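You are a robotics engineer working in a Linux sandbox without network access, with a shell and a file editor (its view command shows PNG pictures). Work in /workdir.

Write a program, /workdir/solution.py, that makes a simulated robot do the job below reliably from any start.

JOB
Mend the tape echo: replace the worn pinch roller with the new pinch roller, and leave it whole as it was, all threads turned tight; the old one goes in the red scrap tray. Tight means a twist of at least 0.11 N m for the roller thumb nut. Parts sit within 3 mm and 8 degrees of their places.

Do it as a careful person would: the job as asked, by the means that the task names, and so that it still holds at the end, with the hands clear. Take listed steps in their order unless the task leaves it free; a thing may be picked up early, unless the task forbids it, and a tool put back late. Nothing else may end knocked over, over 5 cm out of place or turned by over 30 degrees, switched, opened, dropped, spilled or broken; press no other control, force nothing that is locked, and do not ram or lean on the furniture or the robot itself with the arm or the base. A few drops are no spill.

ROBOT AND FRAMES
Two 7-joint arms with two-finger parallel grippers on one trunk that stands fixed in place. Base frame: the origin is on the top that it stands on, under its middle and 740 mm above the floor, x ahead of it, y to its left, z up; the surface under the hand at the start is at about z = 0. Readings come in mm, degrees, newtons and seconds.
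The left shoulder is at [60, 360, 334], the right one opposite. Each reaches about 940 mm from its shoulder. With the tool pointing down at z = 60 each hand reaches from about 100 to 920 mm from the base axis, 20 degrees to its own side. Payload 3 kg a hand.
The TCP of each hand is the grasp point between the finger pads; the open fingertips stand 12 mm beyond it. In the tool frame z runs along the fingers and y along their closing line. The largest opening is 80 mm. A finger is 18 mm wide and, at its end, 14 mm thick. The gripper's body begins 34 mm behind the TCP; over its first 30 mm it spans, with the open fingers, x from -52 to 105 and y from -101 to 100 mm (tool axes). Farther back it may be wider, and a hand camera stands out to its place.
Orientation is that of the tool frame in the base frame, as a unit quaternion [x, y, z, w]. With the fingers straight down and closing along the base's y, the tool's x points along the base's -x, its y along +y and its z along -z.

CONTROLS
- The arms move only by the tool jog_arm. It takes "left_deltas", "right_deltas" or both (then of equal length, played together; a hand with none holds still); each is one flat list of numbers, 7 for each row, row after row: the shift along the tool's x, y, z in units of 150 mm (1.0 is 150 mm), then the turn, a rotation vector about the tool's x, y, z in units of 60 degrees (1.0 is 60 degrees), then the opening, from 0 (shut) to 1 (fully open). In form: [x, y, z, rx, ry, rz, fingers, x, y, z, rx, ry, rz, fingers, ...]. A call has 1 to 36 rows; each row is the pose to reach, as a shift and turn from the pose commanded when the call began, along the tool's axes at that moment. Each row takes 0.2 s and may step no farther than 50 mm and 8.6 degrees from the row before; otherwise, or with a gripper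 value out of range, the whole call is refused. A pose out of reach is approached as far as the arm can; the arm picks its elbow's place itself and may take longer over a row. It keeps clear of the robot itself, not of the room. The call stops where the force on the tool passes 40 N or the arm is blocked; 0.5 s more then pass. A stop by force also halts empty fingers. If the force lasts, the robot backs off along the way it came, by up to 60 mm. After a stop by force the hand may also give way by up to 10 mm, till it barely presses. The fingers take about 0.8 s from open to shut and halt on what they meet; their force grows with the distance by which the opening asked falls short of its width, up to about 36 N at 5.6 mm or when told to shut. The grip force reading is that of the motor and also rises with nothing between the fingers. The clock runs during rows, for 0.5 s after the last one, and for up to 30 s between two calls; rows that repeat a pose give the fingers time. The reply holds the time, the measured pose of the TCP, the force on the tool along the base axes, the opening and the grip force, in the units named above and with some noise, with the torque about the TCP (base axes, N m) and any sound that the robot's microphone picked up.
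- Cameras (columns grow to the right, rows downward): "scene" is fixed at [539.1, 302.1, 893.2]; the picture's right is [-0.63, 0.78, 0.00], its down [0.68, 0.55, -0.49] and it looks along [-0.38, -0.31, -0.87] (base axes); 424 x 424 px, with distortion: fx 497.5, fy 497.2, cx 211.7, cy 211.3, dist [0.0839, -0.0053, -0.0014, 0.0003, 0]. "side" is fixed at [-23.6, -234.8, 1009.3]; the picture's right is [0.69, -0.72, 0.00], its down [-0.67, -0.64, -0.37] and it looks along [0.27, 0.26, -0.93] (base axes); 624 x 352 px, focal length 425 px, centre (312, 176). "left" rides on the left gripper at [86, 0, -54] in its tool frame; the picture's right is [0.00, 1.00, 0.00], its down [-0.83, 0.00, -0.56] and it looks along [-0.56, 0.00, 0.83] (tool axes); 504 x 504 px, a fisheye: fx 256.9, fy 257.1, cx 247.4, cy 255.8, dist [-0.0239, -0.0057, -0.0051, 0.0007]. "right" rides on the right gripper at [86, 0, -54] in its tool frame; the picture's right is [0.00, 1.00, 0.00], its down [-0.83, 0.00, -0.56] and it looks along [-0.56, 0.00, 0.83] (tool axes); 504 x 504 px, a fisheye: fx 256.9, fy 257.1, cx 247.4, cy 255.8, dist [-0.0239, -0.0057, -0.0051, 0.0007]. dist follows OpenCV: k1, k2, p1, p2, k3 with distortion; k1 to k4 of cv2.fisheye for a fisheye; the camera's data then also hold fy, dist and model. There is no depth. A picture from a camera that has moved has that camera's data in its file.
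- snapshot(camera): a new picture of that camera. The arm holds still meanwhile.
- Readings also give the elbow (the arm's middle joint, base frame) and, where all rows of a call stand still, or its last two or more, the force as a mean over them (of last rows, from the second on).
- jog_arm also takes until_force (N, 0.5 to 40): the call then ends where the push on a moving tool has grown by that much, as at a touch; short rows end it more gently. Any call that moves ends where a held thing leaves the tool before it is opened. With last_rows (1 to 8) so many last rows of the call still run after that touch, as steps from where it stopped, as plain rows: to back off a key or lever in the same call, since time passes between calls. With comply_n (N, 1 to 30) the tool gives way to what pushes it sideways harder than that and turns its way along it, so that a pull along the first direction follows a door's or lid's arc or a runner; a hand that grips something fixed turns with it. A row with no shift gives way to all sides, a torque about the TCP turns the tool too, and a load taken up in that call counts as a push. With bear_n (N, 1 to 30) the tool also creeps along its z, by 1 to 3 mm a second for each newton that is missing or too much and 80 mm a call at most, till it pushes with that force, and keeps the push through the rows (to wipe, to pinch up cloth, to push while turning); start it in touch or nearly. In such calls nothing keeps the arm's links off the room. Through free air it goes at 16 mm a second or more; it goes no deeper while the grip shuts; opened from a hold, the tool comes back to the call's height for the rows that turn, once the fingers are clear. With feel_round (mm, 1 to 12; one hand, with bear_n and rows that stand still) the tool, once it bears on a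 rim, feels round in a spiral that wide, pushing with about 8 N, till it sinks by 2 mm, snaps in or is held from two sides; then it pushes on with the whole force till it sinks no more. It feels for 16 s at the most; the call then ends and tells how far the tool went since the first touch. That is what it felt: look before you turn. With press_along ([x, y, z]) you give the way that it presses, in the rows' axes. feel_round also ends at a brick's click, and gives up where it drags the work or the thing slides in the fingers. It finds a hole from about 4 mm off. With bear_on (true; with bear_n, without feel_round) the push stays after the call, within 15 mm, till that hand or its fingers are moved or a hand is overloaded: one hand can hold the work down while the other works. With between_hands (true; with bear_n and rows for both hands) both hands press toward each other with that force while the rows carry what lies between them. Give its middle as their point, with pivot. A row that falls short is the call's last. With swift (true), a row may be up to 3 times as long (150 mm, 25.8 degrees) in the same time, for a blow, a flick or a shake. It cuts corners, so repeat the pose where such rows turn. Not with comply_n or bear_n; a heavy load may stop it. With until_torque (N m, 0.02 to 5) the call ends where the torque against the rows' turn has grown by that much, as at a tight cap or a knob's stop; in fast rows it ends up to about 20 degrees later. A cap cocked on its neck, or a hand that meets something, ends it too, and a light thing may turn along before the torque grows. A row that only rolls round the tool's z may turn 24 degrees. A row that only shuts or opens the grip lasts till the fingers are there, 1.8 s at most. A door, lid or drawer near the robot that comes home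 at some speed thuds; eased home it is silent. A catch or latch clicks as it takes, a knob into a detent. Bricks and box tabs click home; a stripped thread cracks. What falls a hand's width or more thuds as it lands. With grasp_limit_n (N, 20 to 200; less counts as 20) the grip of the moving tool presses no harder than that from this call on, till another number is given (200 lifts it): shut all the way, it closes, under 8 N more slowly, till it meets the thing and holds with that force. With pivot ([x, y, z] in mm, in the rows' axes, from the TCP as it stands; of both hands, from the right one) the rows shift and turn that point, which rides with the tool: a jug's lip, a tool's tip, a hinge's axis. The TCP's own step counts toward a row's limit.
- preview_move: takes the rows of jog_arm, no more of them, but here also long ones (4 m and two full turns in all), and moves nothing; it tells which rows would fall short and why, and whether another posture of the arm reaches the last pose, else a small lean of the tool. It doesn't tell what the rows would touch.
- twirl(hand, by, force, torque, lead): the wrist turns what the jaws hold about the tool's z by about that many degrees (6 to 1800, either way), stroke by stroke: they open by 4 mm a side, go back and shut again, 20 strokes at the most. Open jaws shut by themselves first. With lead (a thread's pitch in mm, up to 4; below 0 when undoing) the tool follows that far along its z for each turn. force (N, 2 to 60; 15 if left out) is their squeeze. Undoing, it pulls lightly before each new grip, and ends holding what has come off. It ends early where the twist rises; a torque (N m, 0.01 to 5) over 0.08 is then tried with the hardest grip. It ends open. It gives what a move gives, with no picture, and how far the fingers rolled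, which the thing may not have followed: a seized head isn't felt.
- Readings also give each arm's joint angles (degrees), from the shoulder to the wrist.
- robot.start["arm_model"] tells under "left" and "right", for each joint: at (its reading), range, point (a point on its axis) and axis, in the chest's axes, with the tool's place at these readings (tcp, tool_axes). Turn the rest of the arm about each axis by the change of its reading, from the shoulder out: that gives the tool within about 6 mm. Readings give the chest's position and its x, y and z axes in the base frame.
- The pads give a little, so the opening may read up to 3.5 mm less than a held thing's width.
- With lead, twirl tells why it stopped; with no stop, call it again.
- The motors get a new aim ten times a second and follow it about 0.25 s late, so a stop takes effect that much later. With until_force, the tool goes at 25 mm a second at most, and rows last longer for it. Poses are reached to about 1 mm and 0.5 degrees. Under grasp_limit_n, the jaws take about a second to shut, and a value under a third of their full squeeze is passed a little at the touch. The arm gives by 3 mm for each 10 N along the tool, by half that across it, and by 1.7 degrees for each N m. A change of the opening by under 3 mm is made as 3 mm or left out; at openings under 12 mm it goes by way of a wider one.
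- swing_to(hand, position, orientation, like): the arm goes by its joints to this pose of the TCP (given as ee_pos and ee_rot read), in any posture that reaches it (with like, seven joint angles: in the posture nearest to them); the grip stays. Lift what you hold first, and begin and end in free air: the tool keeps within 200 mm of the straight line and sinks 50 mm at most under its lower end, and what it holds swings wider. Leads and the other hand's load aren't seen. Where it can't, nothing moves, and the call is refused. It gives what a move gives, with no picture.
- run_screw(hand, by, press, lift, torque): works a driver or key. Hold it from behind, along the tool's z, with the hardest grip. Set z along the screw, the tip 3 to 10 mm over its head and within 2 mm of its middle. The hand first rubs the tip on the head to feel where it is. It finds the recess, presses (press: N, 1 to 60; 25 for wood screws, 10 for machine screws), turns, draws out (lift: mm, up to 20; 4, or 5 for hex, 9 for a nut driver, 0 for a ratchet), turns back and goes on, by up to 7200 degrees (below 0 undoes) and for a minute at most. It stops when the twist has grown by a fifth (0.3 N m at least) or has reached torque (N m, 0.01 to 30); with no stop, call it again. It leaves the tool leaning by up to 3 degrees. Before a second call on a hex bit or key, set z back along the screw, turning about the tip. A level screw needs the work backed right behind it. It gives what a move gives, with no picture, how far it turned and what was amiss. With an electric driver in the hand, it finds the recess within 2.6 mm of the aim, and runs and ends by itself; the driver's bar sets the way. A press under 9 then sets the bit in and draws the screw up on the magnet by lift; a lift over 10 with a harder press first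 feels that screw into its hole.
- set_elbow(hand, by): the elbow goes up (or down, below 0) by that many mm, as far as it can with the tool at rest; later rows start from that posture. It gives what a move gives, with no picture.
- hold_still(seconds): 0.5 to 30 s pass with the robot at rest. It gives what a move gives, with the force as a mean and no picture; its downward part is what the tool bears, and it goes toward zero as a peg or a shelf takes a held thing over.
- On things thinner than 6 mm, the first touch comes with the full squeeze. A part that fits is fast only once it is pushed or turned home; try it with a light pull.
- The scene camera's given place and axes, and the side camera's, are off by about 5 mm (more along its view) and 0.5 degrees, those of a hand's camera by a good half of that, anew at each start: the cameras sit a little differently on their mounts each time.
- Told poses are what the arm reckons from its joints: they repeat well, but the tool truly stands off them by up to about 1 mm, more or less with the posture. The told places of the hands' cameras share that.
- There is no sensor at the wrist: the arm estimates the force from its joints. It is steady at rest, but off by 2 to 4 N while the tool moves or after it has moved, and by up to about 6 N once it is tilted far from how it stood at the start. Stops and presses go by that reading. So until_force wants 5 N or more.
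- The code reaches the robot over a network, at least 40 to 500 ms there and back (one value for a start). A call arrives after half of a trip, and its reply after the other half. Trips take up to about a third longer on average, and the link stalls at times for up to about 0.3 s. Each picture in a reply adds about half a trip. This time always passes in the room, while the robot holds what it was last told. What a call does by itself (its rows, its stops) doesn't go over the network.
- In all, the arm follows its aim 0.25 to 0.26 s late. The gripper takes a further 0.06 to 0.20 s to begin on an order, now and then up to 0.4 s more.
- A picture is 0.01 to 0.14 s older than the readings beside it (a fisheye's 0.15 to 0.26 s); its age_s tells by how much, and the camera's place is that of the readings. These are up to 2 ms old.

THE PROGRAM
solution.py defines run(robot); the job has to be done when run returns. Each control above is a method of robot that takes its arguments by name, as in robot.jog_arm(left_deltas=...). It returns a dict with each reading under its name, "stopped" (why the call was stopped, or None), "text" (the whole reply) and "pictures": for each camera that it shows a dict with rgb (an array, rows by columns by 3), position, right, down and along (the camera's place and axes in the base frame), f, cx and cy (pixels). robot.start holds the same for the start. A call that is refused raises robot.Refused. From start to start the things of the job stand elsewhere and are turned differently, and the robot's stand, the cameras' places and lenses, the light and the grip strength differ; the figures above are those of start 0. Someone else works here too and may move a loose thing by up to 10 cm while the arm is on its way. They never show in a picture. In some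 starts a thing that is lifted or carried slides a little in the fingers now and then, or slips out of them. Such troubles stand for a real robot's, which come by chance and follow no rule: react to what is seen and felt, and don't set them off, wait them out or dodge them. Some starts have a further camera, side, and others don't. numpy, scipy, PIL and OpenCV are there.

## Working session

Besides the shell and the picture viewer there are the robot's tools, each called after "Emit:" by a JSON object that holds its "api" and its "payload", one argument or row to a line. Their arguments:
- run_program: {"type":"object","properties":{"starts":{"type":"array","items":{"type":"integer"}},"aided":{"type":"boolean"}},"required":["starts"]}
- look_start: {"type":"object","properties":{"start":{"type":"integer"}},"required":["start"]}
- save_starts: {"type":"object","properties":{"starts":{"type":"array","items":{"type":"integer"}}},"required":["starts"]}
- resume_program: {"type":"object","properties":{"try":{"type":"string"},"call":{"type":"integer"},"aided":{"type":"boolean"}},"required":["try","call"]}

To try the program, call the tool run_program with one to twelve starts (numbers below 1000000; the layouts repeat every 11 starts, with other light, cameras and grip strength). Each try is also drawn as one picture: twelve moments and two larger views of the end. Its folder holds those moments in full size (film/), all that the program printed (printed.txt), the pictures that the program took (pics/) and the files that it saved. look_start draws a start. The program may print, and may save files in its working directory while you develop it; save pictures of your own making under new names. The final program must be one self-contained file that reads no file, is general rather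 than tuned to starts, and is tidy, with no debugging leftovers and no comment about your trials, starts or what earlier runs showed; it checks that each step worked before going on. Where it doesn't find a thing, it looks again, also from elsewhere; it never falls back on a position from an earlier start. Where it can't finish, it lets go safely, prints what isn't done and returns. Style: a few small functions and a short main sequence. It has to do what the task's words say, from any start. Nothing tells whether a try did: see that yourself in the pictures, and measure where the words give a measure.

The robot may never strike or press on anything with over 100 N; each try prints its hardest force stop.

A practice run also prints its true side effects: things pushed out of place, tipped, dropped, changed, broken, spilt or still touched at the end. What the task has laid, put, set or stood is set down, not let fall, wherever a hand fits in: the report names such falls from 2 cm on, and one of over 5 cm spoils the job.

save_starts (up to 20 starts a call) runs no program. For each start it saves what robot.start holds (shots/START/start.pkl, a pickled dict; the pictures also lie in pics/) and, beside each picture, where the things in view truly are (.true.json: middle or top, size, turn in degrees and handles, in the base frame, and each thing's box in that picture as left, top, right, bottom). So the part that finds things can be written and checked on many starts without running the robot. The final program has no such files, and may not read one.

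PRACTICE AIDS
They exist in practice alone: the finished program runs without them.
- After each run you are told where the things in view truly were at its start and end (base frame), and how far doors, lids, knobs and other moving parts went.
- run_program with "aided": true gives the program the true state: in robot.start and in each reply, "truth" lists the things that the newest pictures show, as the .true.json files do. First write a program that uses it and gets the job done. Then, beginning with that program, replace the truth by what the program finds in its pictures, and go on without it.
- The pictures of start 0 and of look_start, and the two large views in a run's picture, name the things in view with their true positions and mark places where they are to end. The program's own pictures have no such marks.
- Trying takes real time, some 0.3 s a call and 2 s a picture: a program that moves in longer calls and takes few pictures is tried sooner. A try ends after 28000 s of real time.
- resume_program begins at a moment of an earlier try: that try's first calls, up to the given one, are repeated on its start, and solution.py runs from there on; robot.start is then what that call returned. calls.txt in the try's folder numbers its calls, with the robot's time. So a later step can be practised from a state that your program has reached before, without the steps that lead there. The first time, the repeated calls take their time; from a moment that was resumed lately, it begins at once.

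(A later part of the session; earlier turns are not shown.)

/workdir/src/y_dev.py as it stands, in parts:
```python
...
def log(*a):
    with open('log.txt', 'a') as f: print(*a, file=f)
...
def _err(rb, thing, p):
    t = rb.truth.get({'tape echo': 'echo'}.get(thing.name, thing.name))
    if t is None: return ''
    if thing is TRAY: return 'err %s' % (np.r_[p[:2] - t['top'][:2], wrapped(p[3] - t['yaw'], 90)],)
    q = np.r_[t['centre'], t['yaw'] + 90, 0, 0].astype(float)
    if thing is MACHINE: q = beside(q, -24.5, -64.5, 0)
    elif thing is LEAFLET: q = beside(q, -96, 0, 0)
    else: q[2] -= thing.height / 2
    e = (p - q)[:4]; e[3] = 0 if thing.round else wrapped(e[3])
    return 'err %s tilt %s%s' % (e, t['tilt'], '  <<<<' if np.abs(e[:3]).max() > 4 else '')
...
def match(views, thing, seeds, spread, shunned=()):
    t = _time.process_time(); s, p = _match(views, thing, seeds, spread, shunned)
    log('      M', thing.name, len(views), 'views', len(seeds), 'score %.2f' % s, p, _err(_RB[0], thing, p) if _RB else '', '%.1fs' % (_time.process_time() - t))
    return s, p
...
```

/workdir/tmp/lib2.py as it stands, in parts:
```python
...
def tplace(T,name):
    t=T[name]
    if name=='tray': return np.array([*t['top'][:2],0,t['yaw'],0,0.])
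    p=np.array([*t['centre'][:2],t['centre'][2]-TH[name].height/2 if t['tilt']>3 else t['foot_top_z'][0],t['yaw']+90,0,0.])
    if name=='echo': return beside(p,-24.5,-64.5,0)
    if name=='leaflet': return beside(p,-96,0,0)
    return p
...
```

View /workdir/tmp/a.png

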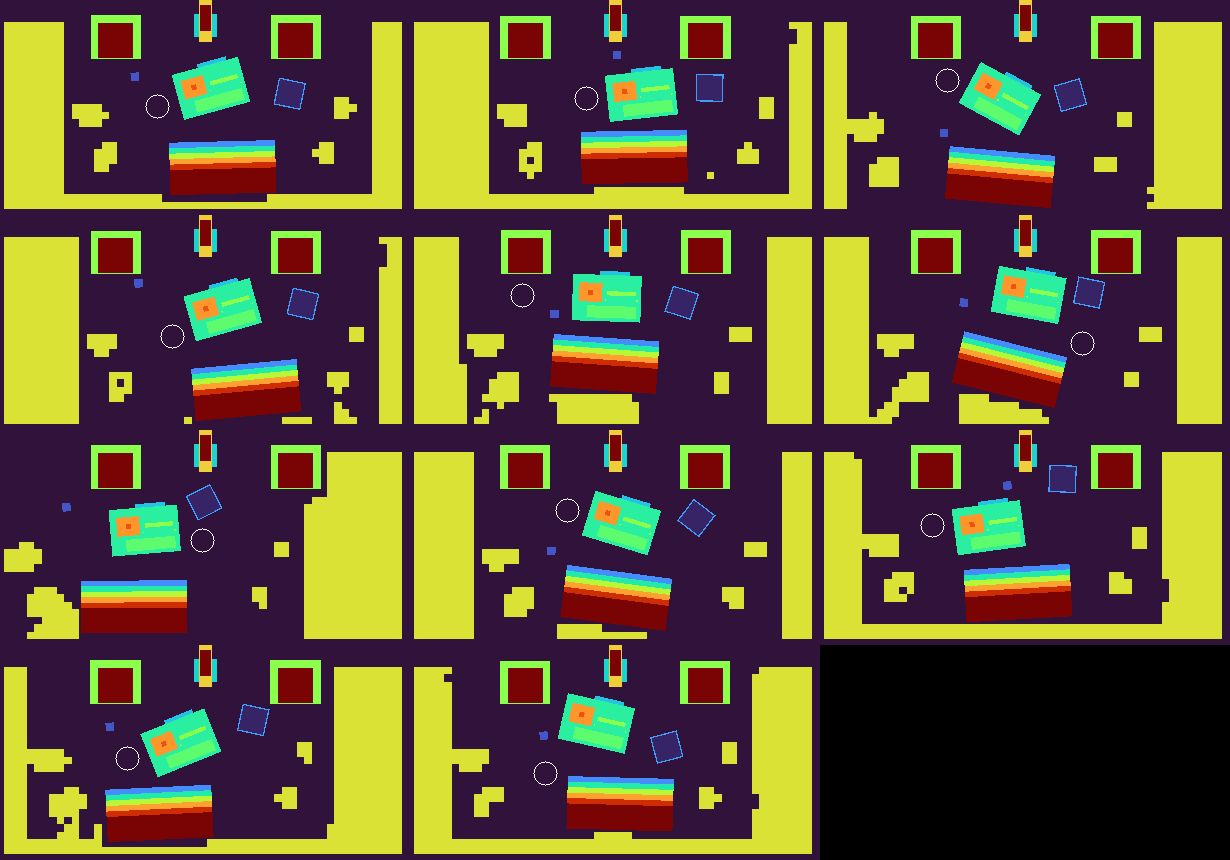

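Emit:
{"api": "run_program", "payload": {
  "starts": [46,47,48,49,50,51,52,53,54,55,56,57],
  "aided": true
}}

```text
start 46: the program ran to its end; ended at 686 s after 207 calls; force stops 0; side effects: none; picture: runs/013_start46/film.png
truly, at the start (base frame, mm): tape echo middle [271.0, 105.0, 55.0], turned -84.0 degrees; new pinch roller middle [116.0, 8.0, 8.0], turned -71.0 degrees; green roller hood middle [262.0, 39.0, 101.0], turned -84.0 degrees; red scrap tray inside top [246.0, 380.0, 4.0], turned -91.0 degrees; tape echo leaflet middle [513.0, 77.0, 133.0], turned -89.0 degrees; pen pot middle [510.0, 520.0, 49.0], turned -71.0 degrees; insulating tape middle [330.0, 600.0, 10.0], turned -76.0 degrees; red scrap tray middle [246.0, 380.0, 18.0], turned -91.0 degrees
truly, at the end (base frame, mm): tape echo middle [271.0, 105.0, 55.0], turned -84.0 degrees; new pinch roller middle [257.0, 38.0, 84.0], turned -93.0 degrees; green roller hood middle [262.0, 39.0, 101.0], turned -84.0 degrees; worn pinch roller middle [251.0, 380.0, 12.0], turned -74.0 degrees; red scrap tray inside top [246.0, 380.0, 4.0], turned -91.0 degrees

start 47: the program ran to its end; ended at 830 s after 276 calls; force stops 1, the hardest at 40 N; side effects: none; picture: runs/013_start47/film.png
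truly, at the start (base frame, mm): tape echo middle [288.0, -97.0, 55.0], turned -119.0 degrees; new pinch roller middle [431.0, -325.0, 8.0], turned -70.0 degrees; green roller hood middle [243.0, -146.0, 101.0], turned -119.0 degrees; red scrap tray inside top [278.0, 183.0, 4.0], turned -74.0 degrees; tape echo leaflet middle [599.0, -102.0, 133.0], turned -96.0 degrees; duct tape middle [570.0, -530.0, 24.0], turned -105.0 degrees; enamel mug middle [400.0, -600.0, 40.0], turned -102.0 degrees
truly, at the end (base frame, mm): tape echo middle [288.0, -97.0, 55.0], turned -119.0 degrees; new pinch roller middle [238.0, -143.0, 84.0], turned -45.0 degrees; green roller hood middle [243.0, -147.0, 101.0], turned -119.0 degrees; worn pinch roller middle [282.0, 185.0, 12.0], turned -121.0 degrees; red scrap tray inside top [279.0, 184.0, 4.0], turned -74.0 degrees

start 48: the program ran to its end; ended at 349 s after 157 calls; force stops 0; side effects: none; picture: runs/013_start48/film.png
truly, at the start (base frame, mm): tape echo middle [270.0, 69.0, 55.0], turned -75.0 degrees; new pinch roller middle [173.0, -266.0, 8.0], turned -114.0 degrees; green roller hood middle [272.0, 2.0, 101.0], turned -75.0 degrees; red scrap tray inside top [254.0, 391.0, 4.0], turned -103.0 degrees; tape echo leaflet middle [590.0, 159.0, 133.0], turned -85.0 degrees; duct tape middle [570.0, -330.0, 24.0], turned -105.0 degrees; pen pot middle [560.0, 520.0, 49.0], turned -71.0 degrees
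truly, at the end (base frame, mm): tape echo middle [270.0, 69.0, 55.0], turned -75.0 degrees; new pinch roller middle [173.0, -266.0, 8.0], turned -114.0 degrees; white roller washer middle [326.0, 96.0, 76.0], turned -51.0 degrees; roller thumb nut middle [343.0, 38.0, 78.0], turned 105.0 degrees; green roller hood middle [385.0, -130.0, 38.0], turned -74.0 degrees; worn pinch roller middle [253.0, 388.0, 12.0], turned -75.0 degrees; red scrap tray inside top [254.0, 392.0, 4.0], turned -103.0 degrees
Stopped: no hand can move the new roller. Not done: new roller on, washer on, thumb nut on and tight, hood on.

start 49: the program ran to its end; ended at 738 s after 272 calls; force stops 1, the hardest at 40 N; side effects: none; picture: runs/013_start49/film.png
truly, at the start (base frame, mm): tape echo middle [223.0, -35.0, 55.0], turned -92.0 degrees; new pinch roller middle [294.0, -244.0, 8.0], turned -51.0 degrees; green roller hood middle [204.0, -100.0, 101.0], turned -92.0 degrees; red scrap tray inside top [247.0, 264.0, 4.0], turned -108.0 degrees; tape echo leaflet middle [483.0, -48.0, 133.0], turned -94.0 degrees; duct tape middle [570.0, -430.0, 24.0], turned -105.0 degrees; enamel mug middle [400.0, -500.0, 40.0], turned -102.0 degrees
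truly, at the end (base frame, mm): tape echo middle [222.0, -35.0, 55.0], turned -92.0 degrees; new pinch roller middle [198.0, -100.0, 84.0], turned -21.0 degrees; green roller hood middle [204.0, -100.0, 101.0], turned 88.0 degrees; worn pinch roller middle [253.0, 268.0, 12.0], turned -93.0 degrees; red scrap tray inside top [248.0, 265.0, 4.0], turned -108.0 degrees

start 50: the program ran to its end; ended at 1104 s after 259 calls; force stops 1, the hardest at 40 N; side effects: none; picture: runs/013_start50/film.png
truly, at the start (base frame, mm): tape echo middle [214.0, 14.0, 55.0], turned -100.0 degrees; new pinch roller middle [249.0, -244.0, 8.0], turned -177.0 degrees; green roller hood middle [187.0, -48.0, 101.0], turned -100.0 degrees; red scrap tray inside top [211.0, 255.0, 4.0], turned -102.0 degrees; tape echo leaflet middle [509.0, -64.0, 133.0], turned -104.0 degrees; pen pot middle [560.0, 420.0, 49.0], turned -71.0 degrees; duct tape middle [570.0, -430.0, 24.0], turned -105.0 degrees; red scrap tray middle [211.0, 255.0, 18.0], turned -102.0 degrees; enamel mug middle [400.0, -500.0, 40.0], turned -102.0 degrees; insulating tape middle [380.0, 500.0, 10.0], turned -76.0 degrees
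truly, at the end (base frame, mm): tape echo middle [214.0, 14.0, 55.0], turned -100.0 degrees; green roller hood middle [187.0, -48.0, 101.0], turned -100.0 degrees; worn pinch roller middle [210.0, 256.0, 12.0], turned -101.0 degrees; red scrap tray inside top [211.0, 256.0, 4.0], turned -102.0 degrees

start 51: the program ran to its end; ended at 751 s after 276 calls; force stops 0; side effects: none; picture: runs/013_start51/film.png
truly, at the start (base frame, mm): tape echo middle [294.0, -243.0, 55.0], turned -85.0 degrees; new pinch roller middle [206.0, -556.0, 8.0], turned 21.0 degrees; green roller hood middle [283.0, -310.0, 101.0], turned -85.0 degrees; red scrap tray inside top [187.0, -2.0, 4.0], turned -63.0 degrees; tape echo leaflet middle [596.0, -281.0, 133.0], turned -90.0 degrees; enamel mug middle [400.0, -700.0, 40.0], turned -102.0 degrees
truly, at the end (base frame, mm): tape echo middle [294.0, -244.0, 55.0], turned -85.0 degrees; new pinch roller middle [277.0, -310.0, 84.0], turned 51.0 degrees; green roller hood middle [283.0, -310.0, 101.0], turned -85.0 degrees; worn pinch roller middle [191.0, -1.0, 12.0], turned -89.0 degrees; red scrap tray inside top [187.0, -2.0, 4.0], turned -63.0 degrees

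start 52: the program ran to its end; ended at 697 s after 239 calls; force stops 0; side effects: none; picture: runs/013_start52/film.png
truly, at the start (base frame, mm): tape echo middle [265.0, 26.0, 55.0], turned -107.0 degrees; new pinch roller middle [381.0, -255.0, 8.0], turned -75.0 degrees; green roller hood middle [231.0, -31.0, 101.0], turned -107.0 degrees; red scrap tray inside top [246.0, 323.0, 4.0], turned -127.0 degrees; tape echo leaflet middle [561.0, 6.0, 133.0], turned -98.0 degrees; duct tape middle [570.0, -380.0, 24.0], turned -105.0 degrees; enamel mug middle [400.0, -450.0, 40.0], turned -102.0 degrees
truly, at the end (base frame, mm): tape echo middle [265.0, 26.0, 55.0], turned -107.0 degrees; new pinch roller middle [224.0, -29.0, 84.0], turned -74.0 degrees; green roller hood middle [230.0, -31.0, 101.0], turned -107.0 degrees; worn pinch roller middle [242.0, 325.0, 12.0], turned -112.0 degrees; red scrap tray inside top [246.0, 323.0, 4.0], turned -127.0 degrees

start 53: the program ran to its end; ended at 745 s after 227 calls; force stops 0; side effects: none; picture: runs/013_start53/film.png
truly, at the start (base frame, mm): tape echo middle [284.0, -148.0, 55.0], turned -82.0 degrees; new pinch roller middle [121.0, -71.0, 8.0], turned 126.0 degrees; green roller hood middle [277.0, -215.0, 101.0], turned -82.0 degrees; red scrap tray inside top [93.0, 150.0, 4.0], turned -92.0 degrees; tape echo leaflet middle [542.0, -30.0, 133.0], turned -87.0 degrees; enamel mug middle [350.0, -550.0, 40.0], turned -102.0 degrees; duct tape middle [520.0, -480.0, 24.0], turned -105.0 degrees
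truly, at the end (base frame, mm): tape echo middle [284.0, -148.0, 55.0], turned -82.0 degrees; new pinch roller middle [271.0, -216.0, 84.0], turned 125.0 degrees; green roller hood middle [277.0, -215.0, 101.0], turned -82.0 degrees; worn pinch roller middle [97.0, 151.0, 12.0], turned -81.0 degrees; red scrap tray inside top [93.0, 151.0, 4.0], turned -92.0 degrees

start 54: the program ran to its end; ended at 521 s after 208 calls; force stops 0; side effects: none; picture: runs/013_start54/film.png
truly, at the start (base frame, mm): tape echo middle [285.0, -98.0, 55.0], turned -68.0 degrees; new pinch roller middle [224.0, -381.0, 8.0], turned 20.0 degrees; green roller hood middle [294.0, -165.0, 101.0], turned -68.0 degrees; red scrap tray inside top [199.0, 195.0, 4.0], turned -103.0 degrees; tape echo leaflet middle [563.0, -184.0, 133.0], turned -88.0 degrees; enamel mug middle [350.0, -600.0, 40.0], turned -102.0 degrees; duct tape middle [520.0, -530.0, 24.0], turned -105.0 degrees; pen pot middle [510.0, 320.0, 49.0], turned -71.0 degrees
truly, at the end (base frame, mm): tape echo middle [285.0, -98.0, 55.0], turned -68.0 degrees; new pinch roller middle [292.0, -393.0, 18.0], turned 123.0 degrees; white roller washer middle [335.0, -61.0, 76.0], turned -39.0 degrees; roller thumb nut middle [361.0, -122.0, 78.0], turned -77.0 degrees; green roller hood middle [356.0, -310.0, 38.0], turned -67.0 degrees; worn pinch roller middle [198.0, 195.0, 12.0], turned -68.0 degrees; red scrap tray inside top [199.0, 195.0, 4.0], turned -103.0 degrees
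Stopped: the new roller can't be set down. Not done: new roller on, washer on, thumb nut on and tight, hood on.

start 55: the program ran to its end; ended at 766 s after 217 calls; force stops 0; side effects: none; picture: runs/013_start55/film.png
truly, at the start (base frame, mm): tape echo middle [210.0, -76.0, 55.0], turned -102.0 degrees; new pinch roller middle [260.0, -285.0, 8.0], turned 143.0 degrees; green roller hood middle [181.0, -136.0, 101.0], turned -102.0 degrees; red scrap tray inside top [310.0, 207.0, 4.0], turned -76.0 degrees; tape echo leaflet middle [529.0, 24.0, 133.0], turned -91.0 degrees; duct tape middle [520.0, -480.0, 24.0], turned -105.0 degrees; enamel mug middle [350.0, -550.0, 40.0], turned -102.0 degrees
truly, at the end (base frame, mm): tape echo middle [210.0, -76.0, 55.0], turned -102.0 degrees; new pinch roller middle [174.0, -135.0, 84.0], turned 159.0 degrees; green roller hood middle [180.0, -136.0, 101.0], turned -102.0 degrees; worn pinch roller middle [315.0, 209.0, 12.0], turned -93.0 degrees; red scrap tray inside top [311.0, 207.0, 4.0], turned -76.0 degrees

start 56: the program ran to its end; ended at 652 s after 187 calls; force stops 0; side effects: none; picture: runs/013_start56/film.png
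truly, at the start (base frame, mm): tape echo middle [246.0, 23.0, 55.0], turned -74.0 degrees; new pinch roller middle [204.0, -281.0, 8.0], turned 53.0 degrees; green roller hood middle [248.0, -44.0, 101.0], turned -74.0 degrees; red scrap tray inside top [274.0, 339.0, 4.0], turned -102.0 degrees; tape echo leaflet middle [560.0, 70.0, 133.0], turned -89.0 degrees; duct tape middle [520.0, -380.0, 24.0], turned -105.0 degrees
truly, at the end (base frame, mm): tape echo middle [246.0, 23.0, 55.0], turned -74.0 degrees; new pinch roller middle [242.0, -45.0, 84.0], turned 52.0 degrees; green roller hood middle [248.0, -44.0, 101.0], turned -75.0 degrees; worn pinch roller middle [279.0, 342.0, 12.0], turned -75.0 degrees; red scrap tray inside top [274.0, 339.0, 4.0], turned -102.0 degrees

start 57: the program ran to its end; ended at 660 s after 186 calls; force stops 0; side effects: none; picture: runs/013_start57/film.png
truly, at the start (base frame, mm): tape echo middle [271.0, 105.0, 55.0], turned -84.0 degrees; new pinch roller middle [116.0, 8.0, 8.0], turned -71.0 degrees; green roller hood middle [262.0, 39.0, 101.0], turned -84.0 degrees; red scrap tray inside top [246.0, 380.0, 4.0], turned -91.0 degrees; pen pot middle [510.0, 520.0, 49.0], turned -71.0 degrees; tape echo leaflet middle [513.0, 77.0, 133.0], turned -89.0 degrees; insulating tape middle [330.0, 600.0, 10.0], turned -76.0 degrees; red scrap tray middle [246.0, 380.0, 18.0], turned -91.0 degrees
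truly, at the end (base frame, mm): tape echo middle [271.0, 105.0, 55.0], turned -84.0 degrees; new pinch roller middle [256.0, 38.0, 84.0], turned -82.0 degrees; green roller hood middle [262.0, 39.0, 101.0], turned -84.0 degrees; worn pinch roller middle [246.0, 376.0, 12.0], turned -76.0 degrees; red scrap tray inside top [246.0, 380.0, 4.0], turned -91.0 degrees
```

```bash
cd /workdir; for n in 46 47 48 49 50 51 52 53 54 55 56 57; do echo "== $n"; grep -E "SEARCH|<<<<|passed|over 40|REFUSED|Trace" runs/013_start$n/log.txt | sed 's/ q \[[^]]*\]//' | cut -c1-230 | head -24; done
```

```text
== 46
   SEARCH hood [ 294.  -114.5   62.     5.7    0.     0. ]
== 47
      M tape echo 1 views 845 score 0.39 [ 245.6 -147.8    0.   -28.6    0.     0. ] err [10.3 -6.2  0.   0.4] tilt 0  <<<< 0.2s
   SEARCH tape echo [ 235.8 -141.4    0.   -28.8    0.     0. ]
      M tape echo 1 views 845 score 0.40 [ 240.2 -142.9    0.   -28.     0.     0. ] err [ 4.9 -1.4  0.   1. ] tilt 0  <<<< 0.3s
   SEARCH tape echo [ 236.6 -141.1    0.   -29.1    0.     0. ]
   SEARCH tape echo [ 238.4 -143.2    0.   -28.8    0.     0. ]
   SEARCH new roller [322.  -91.9  76.  -29.4   0.    0. ]
241 t605 put>slide_on>set_down>lower jog_a l {'left_deltas': 11, 'until_force': 6} [ 235.9 -143.2  122.7] y-24.1 p0.2 op 23.5 g 31.9 F [0.4, -1.3, 1.8]  stopped in row 9 (left hand): the force on the tool passed its limit at 40 N 
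== 48
== 49
      M leaflet 3 views 199485 score 0.95 [388.5 -29.8   0.   -3.7   0.    0. ] err [ 1.2 11.5  0.   0.3] tilt 0  <<<< 5.0s
174 t445 take>grip jog_a l {'left_deltas': 2} [284.9 -27.   86.4] y-131.8 p-0.1 op 25.0 g 38.0 F [1.4, -3.7, 1.7]  stopped in row 2 (left hand): the force on the tool passed its limit at 40 N (the readings are from after the stop)
      M hood 1 views 845 score 0.27 [ 409.7 -325.8    0.    -0.3    0.     0. ] err [75.7 -0.8  0.   0.7] tilt 0  <<<< 0.1s
   SEARCH hood [ 415.  -340.6    0.    -1.5    0.     0. ]
== 50
      M leaflet 3 views 199485 score 0.97 [417.3 -34.9   0.  -14.4   0.    0. ] err [ 1.5  5.9  0.  -0.4] tilt 0  <<<< 4.8s
176 t477 put>slide_on>set_down>lower jog_a l {'left_deltas': 14, 'until_force': 6} [181.2 -46.2 106.4] y-179.9 p-0.2 op 25.1 g 37.0 F [-1.2, -0.8, 1.3]  stopped in row 14 (left hand): the force on the tool passed its limit at 40 N
   SEARCH thumb nut [180.3 -47.2 101.  -10.1   0.    0. ]
== 51
      M leaflet 3 views 199485 score 0.86 [ 499.8 -285.1    0.     0.7    0.     0. ] err [-0.2 -4.1  0.   0.7] tilt 0  <<<< 5.4s
== 52
   SEARCH hood [230.5 -31.4   0.  -17.2   0.    0. ]
      M hood 2 views 40000 score 0.75 [240.1 -33.   64.7  -9.2  -1.6 -16.3] err [ 9.1 -2.   0.7  7.8] tilt 0  <<<< 1.9s
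   SEARCH tape echo [225.8 -29.1   0.  -17.    0.    0. ]
== 53
      M leaflet 3 views 199485 score 0.89 [448.1 -45.9   0.    3.    0.    0. ] err [  2.  -10.8   0.    0. ] tilt 0  <<<< 5.0s
== 54
      M tape echo 1 views 845 score 0.52 [ 287.8 -161.4    0.    22.7    0.     0. ] err [1.3 5.5 0.  0.7] tilt 0  <<<< 0.2s
      M new roller 1 views 169 score 0.08 [ 240.2 -385.9    0.    -4.3    0.     0. ] err [-42.8  17.1   0.    0. ] tilt 0  <<<< 0.1s
   SEARCH new roller [ 223.2 -382.1    0.    -4.3    0.     0. ]
      M new roller 2 views 40000 score 1.00 [ 283.7 -400.9   10.3   -4.3    2.4    4.5] err [ 0.7  2.1 10.3  0. ] tilt 0  <<<< 1.3s
      M new roller 1 views 169 score 0.71 [ 293.4 -401.5   10.3   -4.3    1.7   -7.3] err [10.4  1.5 10.3  0. ] tilt 0  <<<< 0.1s
      M new roller 1 views 169 score 0.74 [ 293.9 -399.1   10.3   -4.3   -1.7   -4.5] err [10.9  3.9 10.3  0. ] tilt 0  <<<< 0.1s
      M new roller 1 views 169 score 0.76 [ 301.8 -396.    10.3   -4.3    3.9   -6.2] err [ 9.8  3.  10.3  0. ] tilt 0  <<<< 0.1s
      M new roller 1 views 169 score 0.68 [ 303.2 -393.4   10.3   -4.3    1.6   -6.5] err [11.2  5.6 10.3  0. ] tilt 0  <<<< 0.1s
== 55
      M leaflet 3 views 199485 score 0.93 [431.9  21.5   0.   -1.4   0.    0. ] err [-1.1 -4.2  0.  -0.4] tilt 0  <<<< 5.3s
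      M tape echo 1 views 845 score 0.37 [ 183.1 -132.8    0.   -12.8    0.     0. ] err [10.5  1.2  0.  -0.8] tilt 0  <<<< 0.2s
   SEARCH tape echo [ 175.1 -134.1    0.   -12.6    0.     0. ]
== 56
      M leaflet 3 views 199485 score 0.97 [463.7  64.    0.    1.3   0.    0. ] err [-0.3 -4.3  0.   0.3] tilt 0  <<<< 5.4s
== 57
      M tape echo 1 views 845 score 0.63 [257.9  38.    0.    6.    0.    0. ] err [ 4.5 -0.3  0.  -0. ] tilt 0  <<<< 0.2s
```

```bash
cd /workdir; cat > tmp/ms.py <<'E'
import re,glob,sys,numpy as np,collections
np.set_printoptions(precision=2,suppress=True)
D=collections.defaultdict(list)
for f in sorted(glob.glob(f'/workdir/runs/{sys.argv[1]}_*/log.txt')):
    who=''
    for l in open(f):
        m=re.match(r'\d+ snap \w+ (\S*)',l)
        if m: who=m[1]
        m=re.match(r'\d+ t\d+ .* y(\S+) p(\S+) op (\S+) g (\S+)',l)
        if m: op,g=float(m[3]),float(m[4])
        m=re.match(r'\s+M (.*) (\d) views (\d+) score (\S+) \[([^\]]*)\] (?:err \[([^\]]*)\])?.* (\S+)s$',l)
        if m:
            held='' if g<10 else 'held%d'%(round(op/4)*4)
            e=np.array(m[6].split(),float) if m[6] else np.zeros(4)
            D[m[1],m[2],held,'z%d'%(round(float(m[5].split()[2])/10)*10) if m[2]=='1' else ''].append([float(m[4]),np.hypot(*e[:2]),abs(e[-1]),float(m[7])])
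for k in sorted(D):
    A=np.array(D[k]); print(k,len(A),'score',np.percentile(A[:,0],[0,10,50]),'xy',np.percentile(A[:,1],[50,90,100]),'yaw',A[:,2].max(),'t',A[:,3].max())
E
python tmp/ms.py 013
```

```text
('hood', '1', '', 'z0') 24 score [0.27 0.82 0.93] xy [ 0.78  1.65 75.7 ] yaw 179.2 t 0.2
('hood', '1', '', 'z60') 23 score [0.75 0.8  0.88] xy [0.64 1.39 1.51] yaw 179.1 t 0.2
('hood', '2', '', '') 6 score [0.75 0.84 1.06] xy [1.93 6.46 9.32] yaw 179.7 t 1.9
('hood', '3', '', '') 12 score [0.91 0.96 0.99] xy [1.38 2.37 2.52] yaw 0.8 t 5.8
('leaflet', '3', '', '') 12 score [0.86 0.89 0.94] xy [ 3.69 10.49 11.56] yaw 0.7 t 5.4
('new roller', '1', '', 'z0') 15 score [0.08 0.82 0.94] xy [ 0.85  1.22 46.09] yaw 0.0 t 0.1
('new roller', '1', '', 'z10') 4 score [0.68 0.69 0.72] xy [11.04 12.24 12.52] yaw 0.0 t 0.1
('new roller', '1', '', 'z70') 9 score [0.59 0.61 0.72] xy [0.81 1.4  1.57] yaw 0.0 t 0.1
('new roller', '1', '', 'z80') 10 score [0.58 0.59 0.71] xy [0.5  1.32 1.7 ] yaw 0.0 t 0.1
('new roller', '2', '', '') 4 score [0.85 0.86 0.91] xy [1.59 2.03 2.21] yaw 0.0 t 1.3
('new roller', '3', '', '') 12 score [0.65 0.68 0.76] xy [2.03 2.51 3.54] yaw 0.0 t 2.2
('open finger pads', '1', '', 'z620') 23 score [0.97 1.01 1.06] xy [0. 0. 0.] yaw 0.0 t 0.1
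('open finger pads', '1', '', 'z630') 1 score [1.15 1.15 1.15] xy [0. 0. 0.] yaw 0.0 t 0.1
('tape echo', '1', 'held20', 'z0') 10 score [0.45 0.48 0.51] xy [2.41 2.9  3.22] yaw 0.8 t 0.3
('tape echo', '1', 'held24', 'z0') 35 score [0.39 0.54 0.63] xy [ 2.86  3.66 12.02] yaw 0.8 t 0.3
('tape echo', '1', 'held28', 'z0') 13 score [0.37 0.42 0.54] xy [ 2.9   5.54 10.57] yaw 1.0 t 0.3
('tape echo', '1', 'held36', 'z0') 25 score [0.35 0.44 0.66] xy [2.2  3.46 3.55] yaw 0.9 t 0.3
('tape echo', '2', 'held24', '') 2 score [0.75 0.75 0.77] xy [1.42 1.47 1.49] yaw 0.9 t 2.6
('tape echo', '2', 'held28', '') 1 score [0.8 0.8 0.8] xy [1.52 1.52 1.52] yaw 0.1 t 2.5
('tape echo', '2', 'held36', '') 2 score [0.72 0.73 0.76] xy [2.07 2.79 2.97] yaw 0.7 t 2.6
('tape echo', '3', '', '') 12 score [0.59 0.59 0.61] xy [2.31 3.59 4.66] yaw 1.2 t 0.2
('thumb nut', '1', '', 'z100') 23 score [0.71 0.79 0.85] xy [0.81 1.18 1.5 ] yaw 0.0 t 0.1
('thumb nut', '1', '', 'z70') 22 score [0.84 0.85 0.89] xy [0.82 1.26 1.36] yaw 0.0 t 0.1
('thumb nut', '2', '', '') 2 score [0.84 0.85 0.87] xy [1.03 1.5  1.62] yaw 0.0 t 1.1
('tray', '1', 'held36', 'z0') 12 score [0.65 0.66 0.76] xy [4.37 5.48 7.24] yaw 1.0 t 0.2
('tray', '3', '', '') 12 score [0.81 0.84 1.  ] xy [2.45 5.03 6.  ] yaw 0.9 t 3.7
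('washer', '1', '', 'z70') 28 score [0.99 1.01 1.11] xy [0.57 1.27 1.8 ] yaw 0.0 t 0.1
('washer', '1', '', 'z90') 22 score [0.71 0.82 0.94] xy [0.55 1.2  1.39] yaw 0.0 t 0.1
('worn roller', '1', '', 'z0') 12 score [0.78 0.83 0.93] xy [0.78 1.44 2.1 ] yaw 0.0 t 0.1
('worn roller', '1', '', 'z70') 14 score [0.76 0.77 0.88] xy [0.59 1.08 1.36] yaw 0.0 t 0.1
('worn roller', '1', '', 'z80') 12 score [0.65 0.68 0.72] xy [0.72 1.13 1.58] yaw 0.0 t 0.1
```

```bash
cd /workdir; sed -i 's/beside(q, -24.5, -64.5, 0)/beside(q, -22, -65, 0)/' src/y_dev.py; sed -i 's/-24.5,-64.5/-22,-65/' tmp/lib2.py
cat > tmp/lg.sh <<'E'
#!/bin/bash
# lg.sh run from to [width]
awk -v a=$2 -v b=$3 '/^[0-9]+ /{n=$1} n>=a && n<=b' /workdir/runs/$1/log.txt | sed -e 's/ q \[[^]]*\]//' -e "s/{'\(left\|right\)_deltas': /{/" -e 's/stopped in row \([0-9]*\) ([a-z]* hand): the force on the tool/STOP \1/' -e 's/; the commanded.*//' -e 's/jog_a //' -e "s/'until_force'/uf/" -e 's/  */ /g' | cut -c1-${4:-200}
E
chmod +x tmp/lg.sh; echo 47; tmp/lg.sh 013_start47 236 246; echo 49; tmp/lg.sh 013_start49 168 180; echo 50; tmp/lg.sh 013_start50 172 215
```

```text
47
236 t597 put>travel l {1} [ 315.5 -168. 98.9] y-23.7 p-0.2 op 23.5 g 32.1 F [0.5, -1.1, 0.3] 
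 T thumb nut [316.0, -168.0, 92.0] yaw 68.0 tilt 0 [85.0, 98.0]
237 t600 put>travel l {6} [ 236.1 -142.7 137.5] y-24.1 p0.0 op 23.5 g 31.7 F [2.0, -1.9, 0.4] 
 T thumb nut [236.0, -143.0, 130.0] yaw 68.0 tilt 0 [124.0, 136.0]
238 snap left put>aimed>find>find ('find', 'tape echo', array([ 236. , -142.4, 0. , -29.1, 0. , 0. ]), array([ 236. , -142.4, 0. , -29.1, 0. , 0. ]))
 M tape echo 1 views 845 score 0.70 [ 235.8 -141.9 0. -29.2 0. 0. ] err [ 0.5 -0.4 0. -0.2] tilt 0 0.2s
239 t601 put>travel l {1} [ 235.8 -141.8 137.4] y-24.0 p-0.2 op 23.5 g 31.6 F [1.5, -1.9, 0.5] 
 T thumb nut [236.0, -142.0, 130.0] yaw 68.0 tilt 1 [124.0, 136.0]
240 t603 put>travel l {2} [ 235.6 -141.8 137.3] y-24.1 p-0.2 op 23.5 g 31.6 F [1.3, -2.0, 0.5] 
 T thumb nut [236.0, -142.0, 130.0] yaw 68.0 tilt 0 [124.0, 136.0]
241 t605 put>slide_on>set_down>lower l {11, uf: 6} [ 235.9 -143.2 122.7] y-24.1 p0.2 op 23.5 g 31.9 F [0.4, -1.3, 1.8] STOP 9 passed its limit at 40 N (the readings are from after the stop)
 T washer [238.0, -144.0, 96.0] yaw -122.0 tilt 0 [92.0, 100.0]
 T thumb nut [240.0, -145.0, 116.0] yaw 64.0 tilt 2 [109.0, 122.0]
242 t612 put>slide_on>press l {8, 'bear_n': 8, 'feel_round': 4} [ 233.4 -141.9 119.9] y-24.1 p0.4 op 23.4 g 31.9 F [0.4, -1.3, 1.6] {'the left tool went since the first touch': [-2.6, 1.4, -2.9]} stop
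 T thumb nut [237.0, -144.0, 113.0] yaw 66.0 tilt 0 [107.0, 119.0]
243 t615 put>slide_on>press l {10, 'bear_n': 2, 'comply_n': 3} [ 233.4 -141.9 119.9] y-24.1 p0.4 op 23.4 g 32.1 F [0.6, -1.4, 0.5] 
244 t680 put>screw_tight>tighten twirl l {'by': 1800, 'lead': 1.0, 'force': 20, 'torque': 0.16} [ 237.1 -143.6 116.9] y65.0 p-0.2 op 36.7 g 0.1 F [0.9, -0.7, 0.3] {'fingers rolled': 1170.0} 
 T thumb nut [237.0, -144.0, 110.0] yaw -25.0 tilt 0 [104.0, 116.0]
245 t741 put>screw_tight>tighten twirl l {'by': 1800, 'lead': 1.0, 'force': 20, 'torque': 0.16} [ 237.2 -143.3 114.6] y64.4 p0.3 op 37.7 g 0.0 F [0.8, -0.4, 0.9] {'fingers rolled': 900.0} 
 T thumb nut [237.0, -144.0, 107.0] yaw 155.0 tilt 0 [101.0, 113.0]
246 t764 put>screw_tight>tighten twirl l {'by': 1800, 'lead': 1.0, 'force': 20, 'torque': 0.16} [ 236.9 -143.4 114.3] y160.2 p-0.3 op 37.7 g 0.0 F [1.4, -0.3, -0.1] {'fingers rolled': 64.0} the twist 
 T thumb nut [237.0, -144.0, 107.0] yaw 70.0 tilt 0 [101.0, 113.0]
49
168 t436 take>travel l {2} [199.4 -98.3 145.5] y155.6 p0.1 op 40.3 g 0.0 F [1.9, -1.2, -0.7] 
169 t439 take>travel l {11} [284.3 -29.6 145.1] y-132.0 p-0.0 op 40.3 g 0.1 F [-1.7, -2.1, 0.7] 
170 t441 take>lower l {8, uf: 12} [284.3 -29.2 108.2] y-132.2 p0.0 op 40.3 g 0.1 F [-0.3, -0.6, 2.5] 
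171 snap left take>find>find ('find', 'washer', array([283.8, -29. , 72. , -1.3, 0. , 0. ]), array([199.8, -99.1, 0. , -1.2, 0. , 0. ]))
 M washer 1 views 169 score 1.16 [284.3 -27.4 72. -1.3 0. 0. ] err [0.3 1.6 0. 0. ] tilt 0 0.1s
172 t442 take l {1} [283.4 -27.3 108.2] y-132.2 p-0.0 op 40.3 g 0.1 F [-1.0, -1.3, 0.8] 
173 t444 take>lower l {5, uf: 12} [284.9 -26.9 85.9] y-131.8 p-0.1 op 40.3 g 0.0 F [0.3, -1.5, 1.4] 
174 t445 take>grip l {2} [284.9 -27. 86.4] y-131.8 p-0.1 op 25.0 g 38.0 F [1.4, -3.7, 1.7] STOP 2 passed its limit at 40 N (the readings are from after the stop)
 T washer [284.0, -28.0, 76.0] yaw -88.0 tilt 0 [72.0, 80.0]
175 t446 put>travel l {1} [284.9 -27.1 99.9] y-131.8 p-0.2 op 25.0 g 37.6 F [-0.4, -1.5, 0.1] 
 T washer [284.0, -29.0, 89.0] yaw -88.0 tilt 0 [85.0, 93.0]
176 t448 put>travel l {6} [199.7 -98.9 136.6] y-168.2 p-0.2 op 25.0 g 38.5 F [-0.7, 0.2, 0.4] 
 T washer [198.0, -99.0, 126.0] yaw -124.0 tilt 0 [122.0, 130.0]
177 snap left put>aimed>find>find ('find', 'tape echo', array([199.8, -99.1, 0. , -1.2, 0. , 0. ]), array([199.8, -99.1, 0. , -1.2, 0. , 0. ]))
 T washer [198.0, -99.0, 126.0] yaw -124.0 tilt 0 [122.0, 131.0]
 M tape echo 1 views 845 score 0.64 [199.2 -98.5 0. -1.9 0. 0. ] err [3. 0.1 0. 0.1] tilt 0 0.2s
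178 t449 put>travel l {1} [200. -98.9 137.9] y-168.0 p-0.2 op 25.0 g 38.0 F [-1.3, -0.3, 0.5] 
 T washer [198.0, -99.0, 128.0] yaw -124.0 tilt 0 [123.0, 132.0]
179 t450 put>travel l {2} [199. -98.3 137.8] y-168.5 p0.2 op 25.0 g 37.9 F [-0.9, -1.8, 2.3] 
 T washer [197.0, -99.0, 127.0] yaw -125.0 tilt 0 [123.0, 132.0]
180 t452 put>slide_on>set_down>lower l {15, uf: 6} [199.4 -98.9 122.5] y-168.5 p0.2 op 25.0 g 37.4 F [1.1, -0.8, 0.7] STOP 9 changed by as much as was asked
 T washer [198.0, -99.0, 112.0] yaw -125.0 tilt 0 [108.0, 116.0]
50
172 t471 put>travel l {6} [181.6 -45.7 138.3] y-179.9 p0.3 op 25.1 g 36.7 F [-1.6, 0.2, 0.0] 
 T washer [181.0, -46.0, 128.0] yaw -135.0 tilt 1 [124.0, 132.0]
173 snap left put>aimed>find>find ('find', 'tape echo', array([181.4, -46. , 0. , -10.2, 0. , 0. ]), array([181.4, -46. , 0. , -10.2, 0. , 0. ]))
 M tape echo 1 views 845 score 0.62 [181.5 -46.5 0. -10.1 0. 0. ] err [ 2.8 -1.3 0. -0.1] tilt 0 0.2s
174 t473 put>travel l {1} [181.6 -45.9 138.3] y-179.9 p0.3 op 25.1 g 37.2 F [-2.0, 0.4, -0.2] 
175 t474 put>travel l {2} [182. -46.9 137. ] y-179.9 p-0.2 op 25.1 g 37.0 F [-2.1, 0.0, 0.1] 
 T washer [182.0, -47.0, 127.0] yaw -135.0 tilt 1 [123.0, 131.0]
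176 t477 put>slide_on>set_down>lower l {14, uf: 6} [181.2 -46.2 106.4] y-179.9 p-0.2 op 25.1 g 37.0 F [-1.2, -0.8, 1.3] STOP 14 passed its limit at 40 N (the readings are from after the stop)
 T washer [181.0, -46.0, 96.0] yaw -135.0 tilt 0 [92.0, 100.0]
177 t479 let_go>grip l {2} [181.2 -46.1 106.3] y-179.9 p-0.2 op 40.0 g 0.1 F [-1.5, -0.3, 1.2] 
178 t480 let_go l {3} [181.3 -46.6 128.8] y-179.9 p-0.2 op 40.0 g 0.1 F [-1.1, -0.2, 0.3] 
179 t481 let_go>lift_elbow set_e l {'by': 300} [181.3 -46.6 128.7] y-179.9 p-0.2 op 40.0 g 0.2 F [-1.1, -0.2, 0.4] 
180 snap left find>find ('find', 'washer', array([181.2, -46.2, 92. , -10.2, 0. , 0. ]), array([181.5, -46.5, 0. , -10.1, 0. , 0. ]))
 M washer 1 views 169 score 1.01 [181.2 -45.8 92. -10.2 0. 0. ] err [0.2 0.2 0. 0. ] tilt 0 0.1s
181 preview {15} ok
 LEG thumb nut seat left cost 0.02 [ 266.1 -46.1 85.5 -188. 0. ] [ 181.5 -46.5 114.5 -188. 0. ] [181.5 -46.5 101. -10.1 0. 0. ] 0.1s
182 t483 take>travel l {2} [181.4 -46.7 145. ] y-179.9 p-0.2 op 37.2 g 0.0 F [-0.9, 0.4, 0.2] 
183 t485 take>travel l {5} [266.3 -46.2 144.7] y172.0 p0.0 op 37.2 g 0.0 F [-2.4, -0.6, 0.2] 
184 t487 take>lower l {7, uf: 12} [265.4 -46.1 112.3] y172.1 p-0.3 op 37.2 g 0.1 F [-0.9, -0.1, 0.9] 
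185 snap left take>find>find ('find', 'thumb nut', array([266.1, -46.1, 72. , -10.8, 0. , 0. ]), array([181.5, -46.5, 0. , -10.1, 0. , 0. ]))
 M thumb nut 1 views 169 score 0.87 [265.8 -46. 72. -10.8 0. 0. ] err [-0.2 0. 0. 0. ] tilt 0 0.1s
186 t489 take l {1} [265.4 -46. 112.3] y172.1 p-0.3 op 37.2 g 0.0 F [-1.1, -0.1, 0.9] 
187 t490 take>lower l {6, uf: 12} [265.8 -45.9 85.3] y172.1 p0.0 op 37.2 g 0.1 F [-1.6, -0.6, 0.9] 
188 t492 take>grip l {2} [265.8 -46. 85.5] y172.1 p0.3 op 23.5 g 36.6 F [-1.9, -0.7, 1.5] 
 T thumb nut [266.0, -46.0, 78.0] yaw -100.0 tilt 0 [72.0, 84.0]
189 t493 put>travel l {1} [266.4 -46. 100. ] y172.1 p0.3 op 23.5 g 37.3 F [-1.6, -0.4, 0.4] 
 T thumb nut [267.0, -46.0, 92.0] yaw -100.0 tilt 0 [86.0, 98.0]
190 t495 put>travel l {6} [181.4 -46.1 137.3] y171.7 p-0.1 op 23.5 g 37.2 F [-0.8, -1.1, 1.2] 
 T thumb nut [182.0, -46.0, 130.0] yaw -100.0 tilt 1 [124.0, 136.0]
191 snap left put>aimed>find>find ('find', 'tape echo', array([181.5, -46.5, 0. , -10.1, 0. , 0. ]), array([181.5, -46.5, 0. , -10.1, 0. , 0. ]))
 T thumb nut [182.0, -46.0, 130.0] yaw -100.0 tilt 0 [124.0, 136.0]
 M tape echo 1 views 845 score 0.65 [181.5 -47. 0. -10. 0. 0. ] err [ 2.9 -1.7 0. -0. ] tilt 0 0.2s
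192 t496 put>travel l {1} [181.9 -46.1 137.3] y171.7 p-0.0 op 23.5 g 37.0 F [-0.8, -1.0, 1.2] 
193 t497 put>travel l {2} [180.9 -46.3 137.2] y171.7 p-0.0 op 23.5 g 36.9 F [-1.0, -0.9, 0.9] 
 T thumb nut [181.0, -46.0, 130.0] yaw -100.0 tilt 0 [124.0, 136.0]
194 t500 put>slide_on>set_down>lower l {11, uf: 6} [181.8 -47. 120.5] y172.3 p-0.1 op 23.3 g 37.6 F [-1.5, 0.4, 2.2] STOP 9 changed by as much as was asked
 T thumb nut [181.0, -47.0, 113.0] yaw -97.0 tilt 0 [107.0, 119.0]
195 t501 put>slide_on>set_down>lower l {4, uf: 6} [181.8 -47. 120.5] y172.3 p0.0 op 23.3 g 37.2 F [-1.8, 0.1, 2.0] STOP 2 changed by as much as was asked
196 t563 put>screw_tight>tighten twirl l {'by': 1800, 'lead': 1.0, 'force': 20, 'torque': 0.16} [181. -46.2 119.6] y51.3 p-0.2 op 37.6 g 0.3 F [-0.9, 0.1, 1.1] {'fingers rolled': 1020.0} 
 T thumb nut [181.0, -47.0, 110.0] yaw -39.0 tilt 0 [104.0, 116.0]
197 t625 put>screw_tight>tighten twirl l {'by': 1800, 'lead': 1.0, 'force': 20, 'torque': 0.16} [180.7 -46.9 118. ] y50.5 p-0.5 op 37.6 g 0.1 F [-0.4, -1.0, 0.5] {'fingers rolled': 900.0} 
 T thumb nut [181.0, -47.0, 107.0] yaw 140.0 tilt 0 [101.0, 113.0]
198 t660 put>screw_tight>tighten twirl l {'by': 1800, 'lead': 1.0, 'force': 20, 'torque': 0.16} [180.3 -47.2 117.7] y-138.2 p1.1 op 37.6 g 0.0 F [-1.3, -0.7, -0.2] {'fingers rolled': 223.0} the twist 
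 T thumb nut [181.0, -47.0, 107.0] yaw -94.0 tilt 0 [101.0, 113.0]
199 t661 let_go>grip l {2} [180.3 -47.2 117.7] y-138.2 p1.1 op 37.6 g 0.1 F [-1.3, -0.8, -0.2] 
200 t662 let_go l {3} [180.1 -47.1 144.2] y-138.2 p1.1 op 37.6 g 0.1 F [-1.4, -0.9, 0.5] 
201 t663 let_go>lift_elbow set_e l {'by': 300} [180. -47.3 144.3] y-138.2 p1.1 op 37.6 g 0.0 F [-1.3, -0.9, 0.4] 
 SEARCH thumb nut [180.3 -47.2 101. -10.1 0. 0. ]
202 preview {11} ok
203 t664 search>search>views_round>travel l {1} [180. -47.3 145.4] y-138.2 p1.1 op 37.6 g 0.1 F [-1.4, -0.7, 0.2] 
204 t667 search>search>views_round>travel l {10} [265.1 -85.2 199.7] y-73.6 p-20.2 op 37.6 g 0.0 F [-1.4, 0.1, 0.9] 
205 snap left search>search>views_round ('search', 'thumb nut', array([180.3, -47.2, 101. , -10.1, 0. , 0. ]), array([181.5, -47. , 0. , -10. , 0. , 0. ]), {'hood': array([414.5, 230.5, 0. , -10.1, 0.
206 preview {9} ok
207 t669 search>search>views_round>travel l {1} [265. -85.3 199.7] y-73.9 p-20.1 op 37.6 g 0.0 F [-1.5, 0.3, 0.9] 
208 t671 search>search>views_round>travel l {8} [ 129.9 -124.1 200.1] y-73.8 p-20.1 op 37.6 g 0.1 F [-1.0, 0.4, 0.8] 
209 snap left search>search>views_round ('search', 'thumb nut', array([180.3, -47.2, 101. , -10.1, 0. , 0. ]), array([181.5, -47. , 0. , -10. , 0. , 0. ]), {'hood': array([414.5, 230.5, 0. , -10.1, 0.
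 M thumb nut 2 views 30018 score 0.90 [180.8 -46.6 101. -13.4 0. 0. ] err [-0.2 0.4 0. 0. ] tilt 0 0.9s
 M thumb nut 2 views 40000 score 0.84 [179.5 -46.4 102. 111.3 0.4 22.7] err [-1.5 0.6 1. 0. ] tilt 0 1.1s
210 preview {13} ok
 LEG thumb nut seat left cost 0.05 [ 180.8 -46.6 114.5 -100. 0. ] [ 181.5 -47. 114.5 -100. 0. ] [181.5 -47. 101. -10. 0. 0. ] 0.3s
211 t675 take>travel l {1} [ 129.7 -124.2 200.1] y-73.9 p-20.1 op 37.6 g 0.1 F [-1.1, 0.4, 0.7] 
212 t678 take>travel l {7} [180.1 -46.9 144.6] y-99.8 p0.3 op 37.6 g 0.0 F [-2.3, 0.0, 0.4] 
213 t678 take>lower l {1, uf: 12} [180.5 -46.3 141. ] y-99.7 p0.2 op 37.6 g 0.1 F [-1.9, 0.3, 0.5] 
214 snap left take>find>find ('find', 'thumb nut', array([180.8, -46.6, 101. , -13.4, 0. , 0. ]), array([181.5, -47. , 0. , -10. , 0. , 0. ]))
 M thumb nut 1 views 169 score 0.98 [180.5 -46.2 101. -13.4 0. 0. ] err [-0.5 0.8 0. 0. ] tilt 0 0.1s
215 t680 take l {1} [180.3 -46.3 140.7] y-100.2 p0.2 op 37.6 g 0.0 F [-2.1, -0.1, 0.2] 
```

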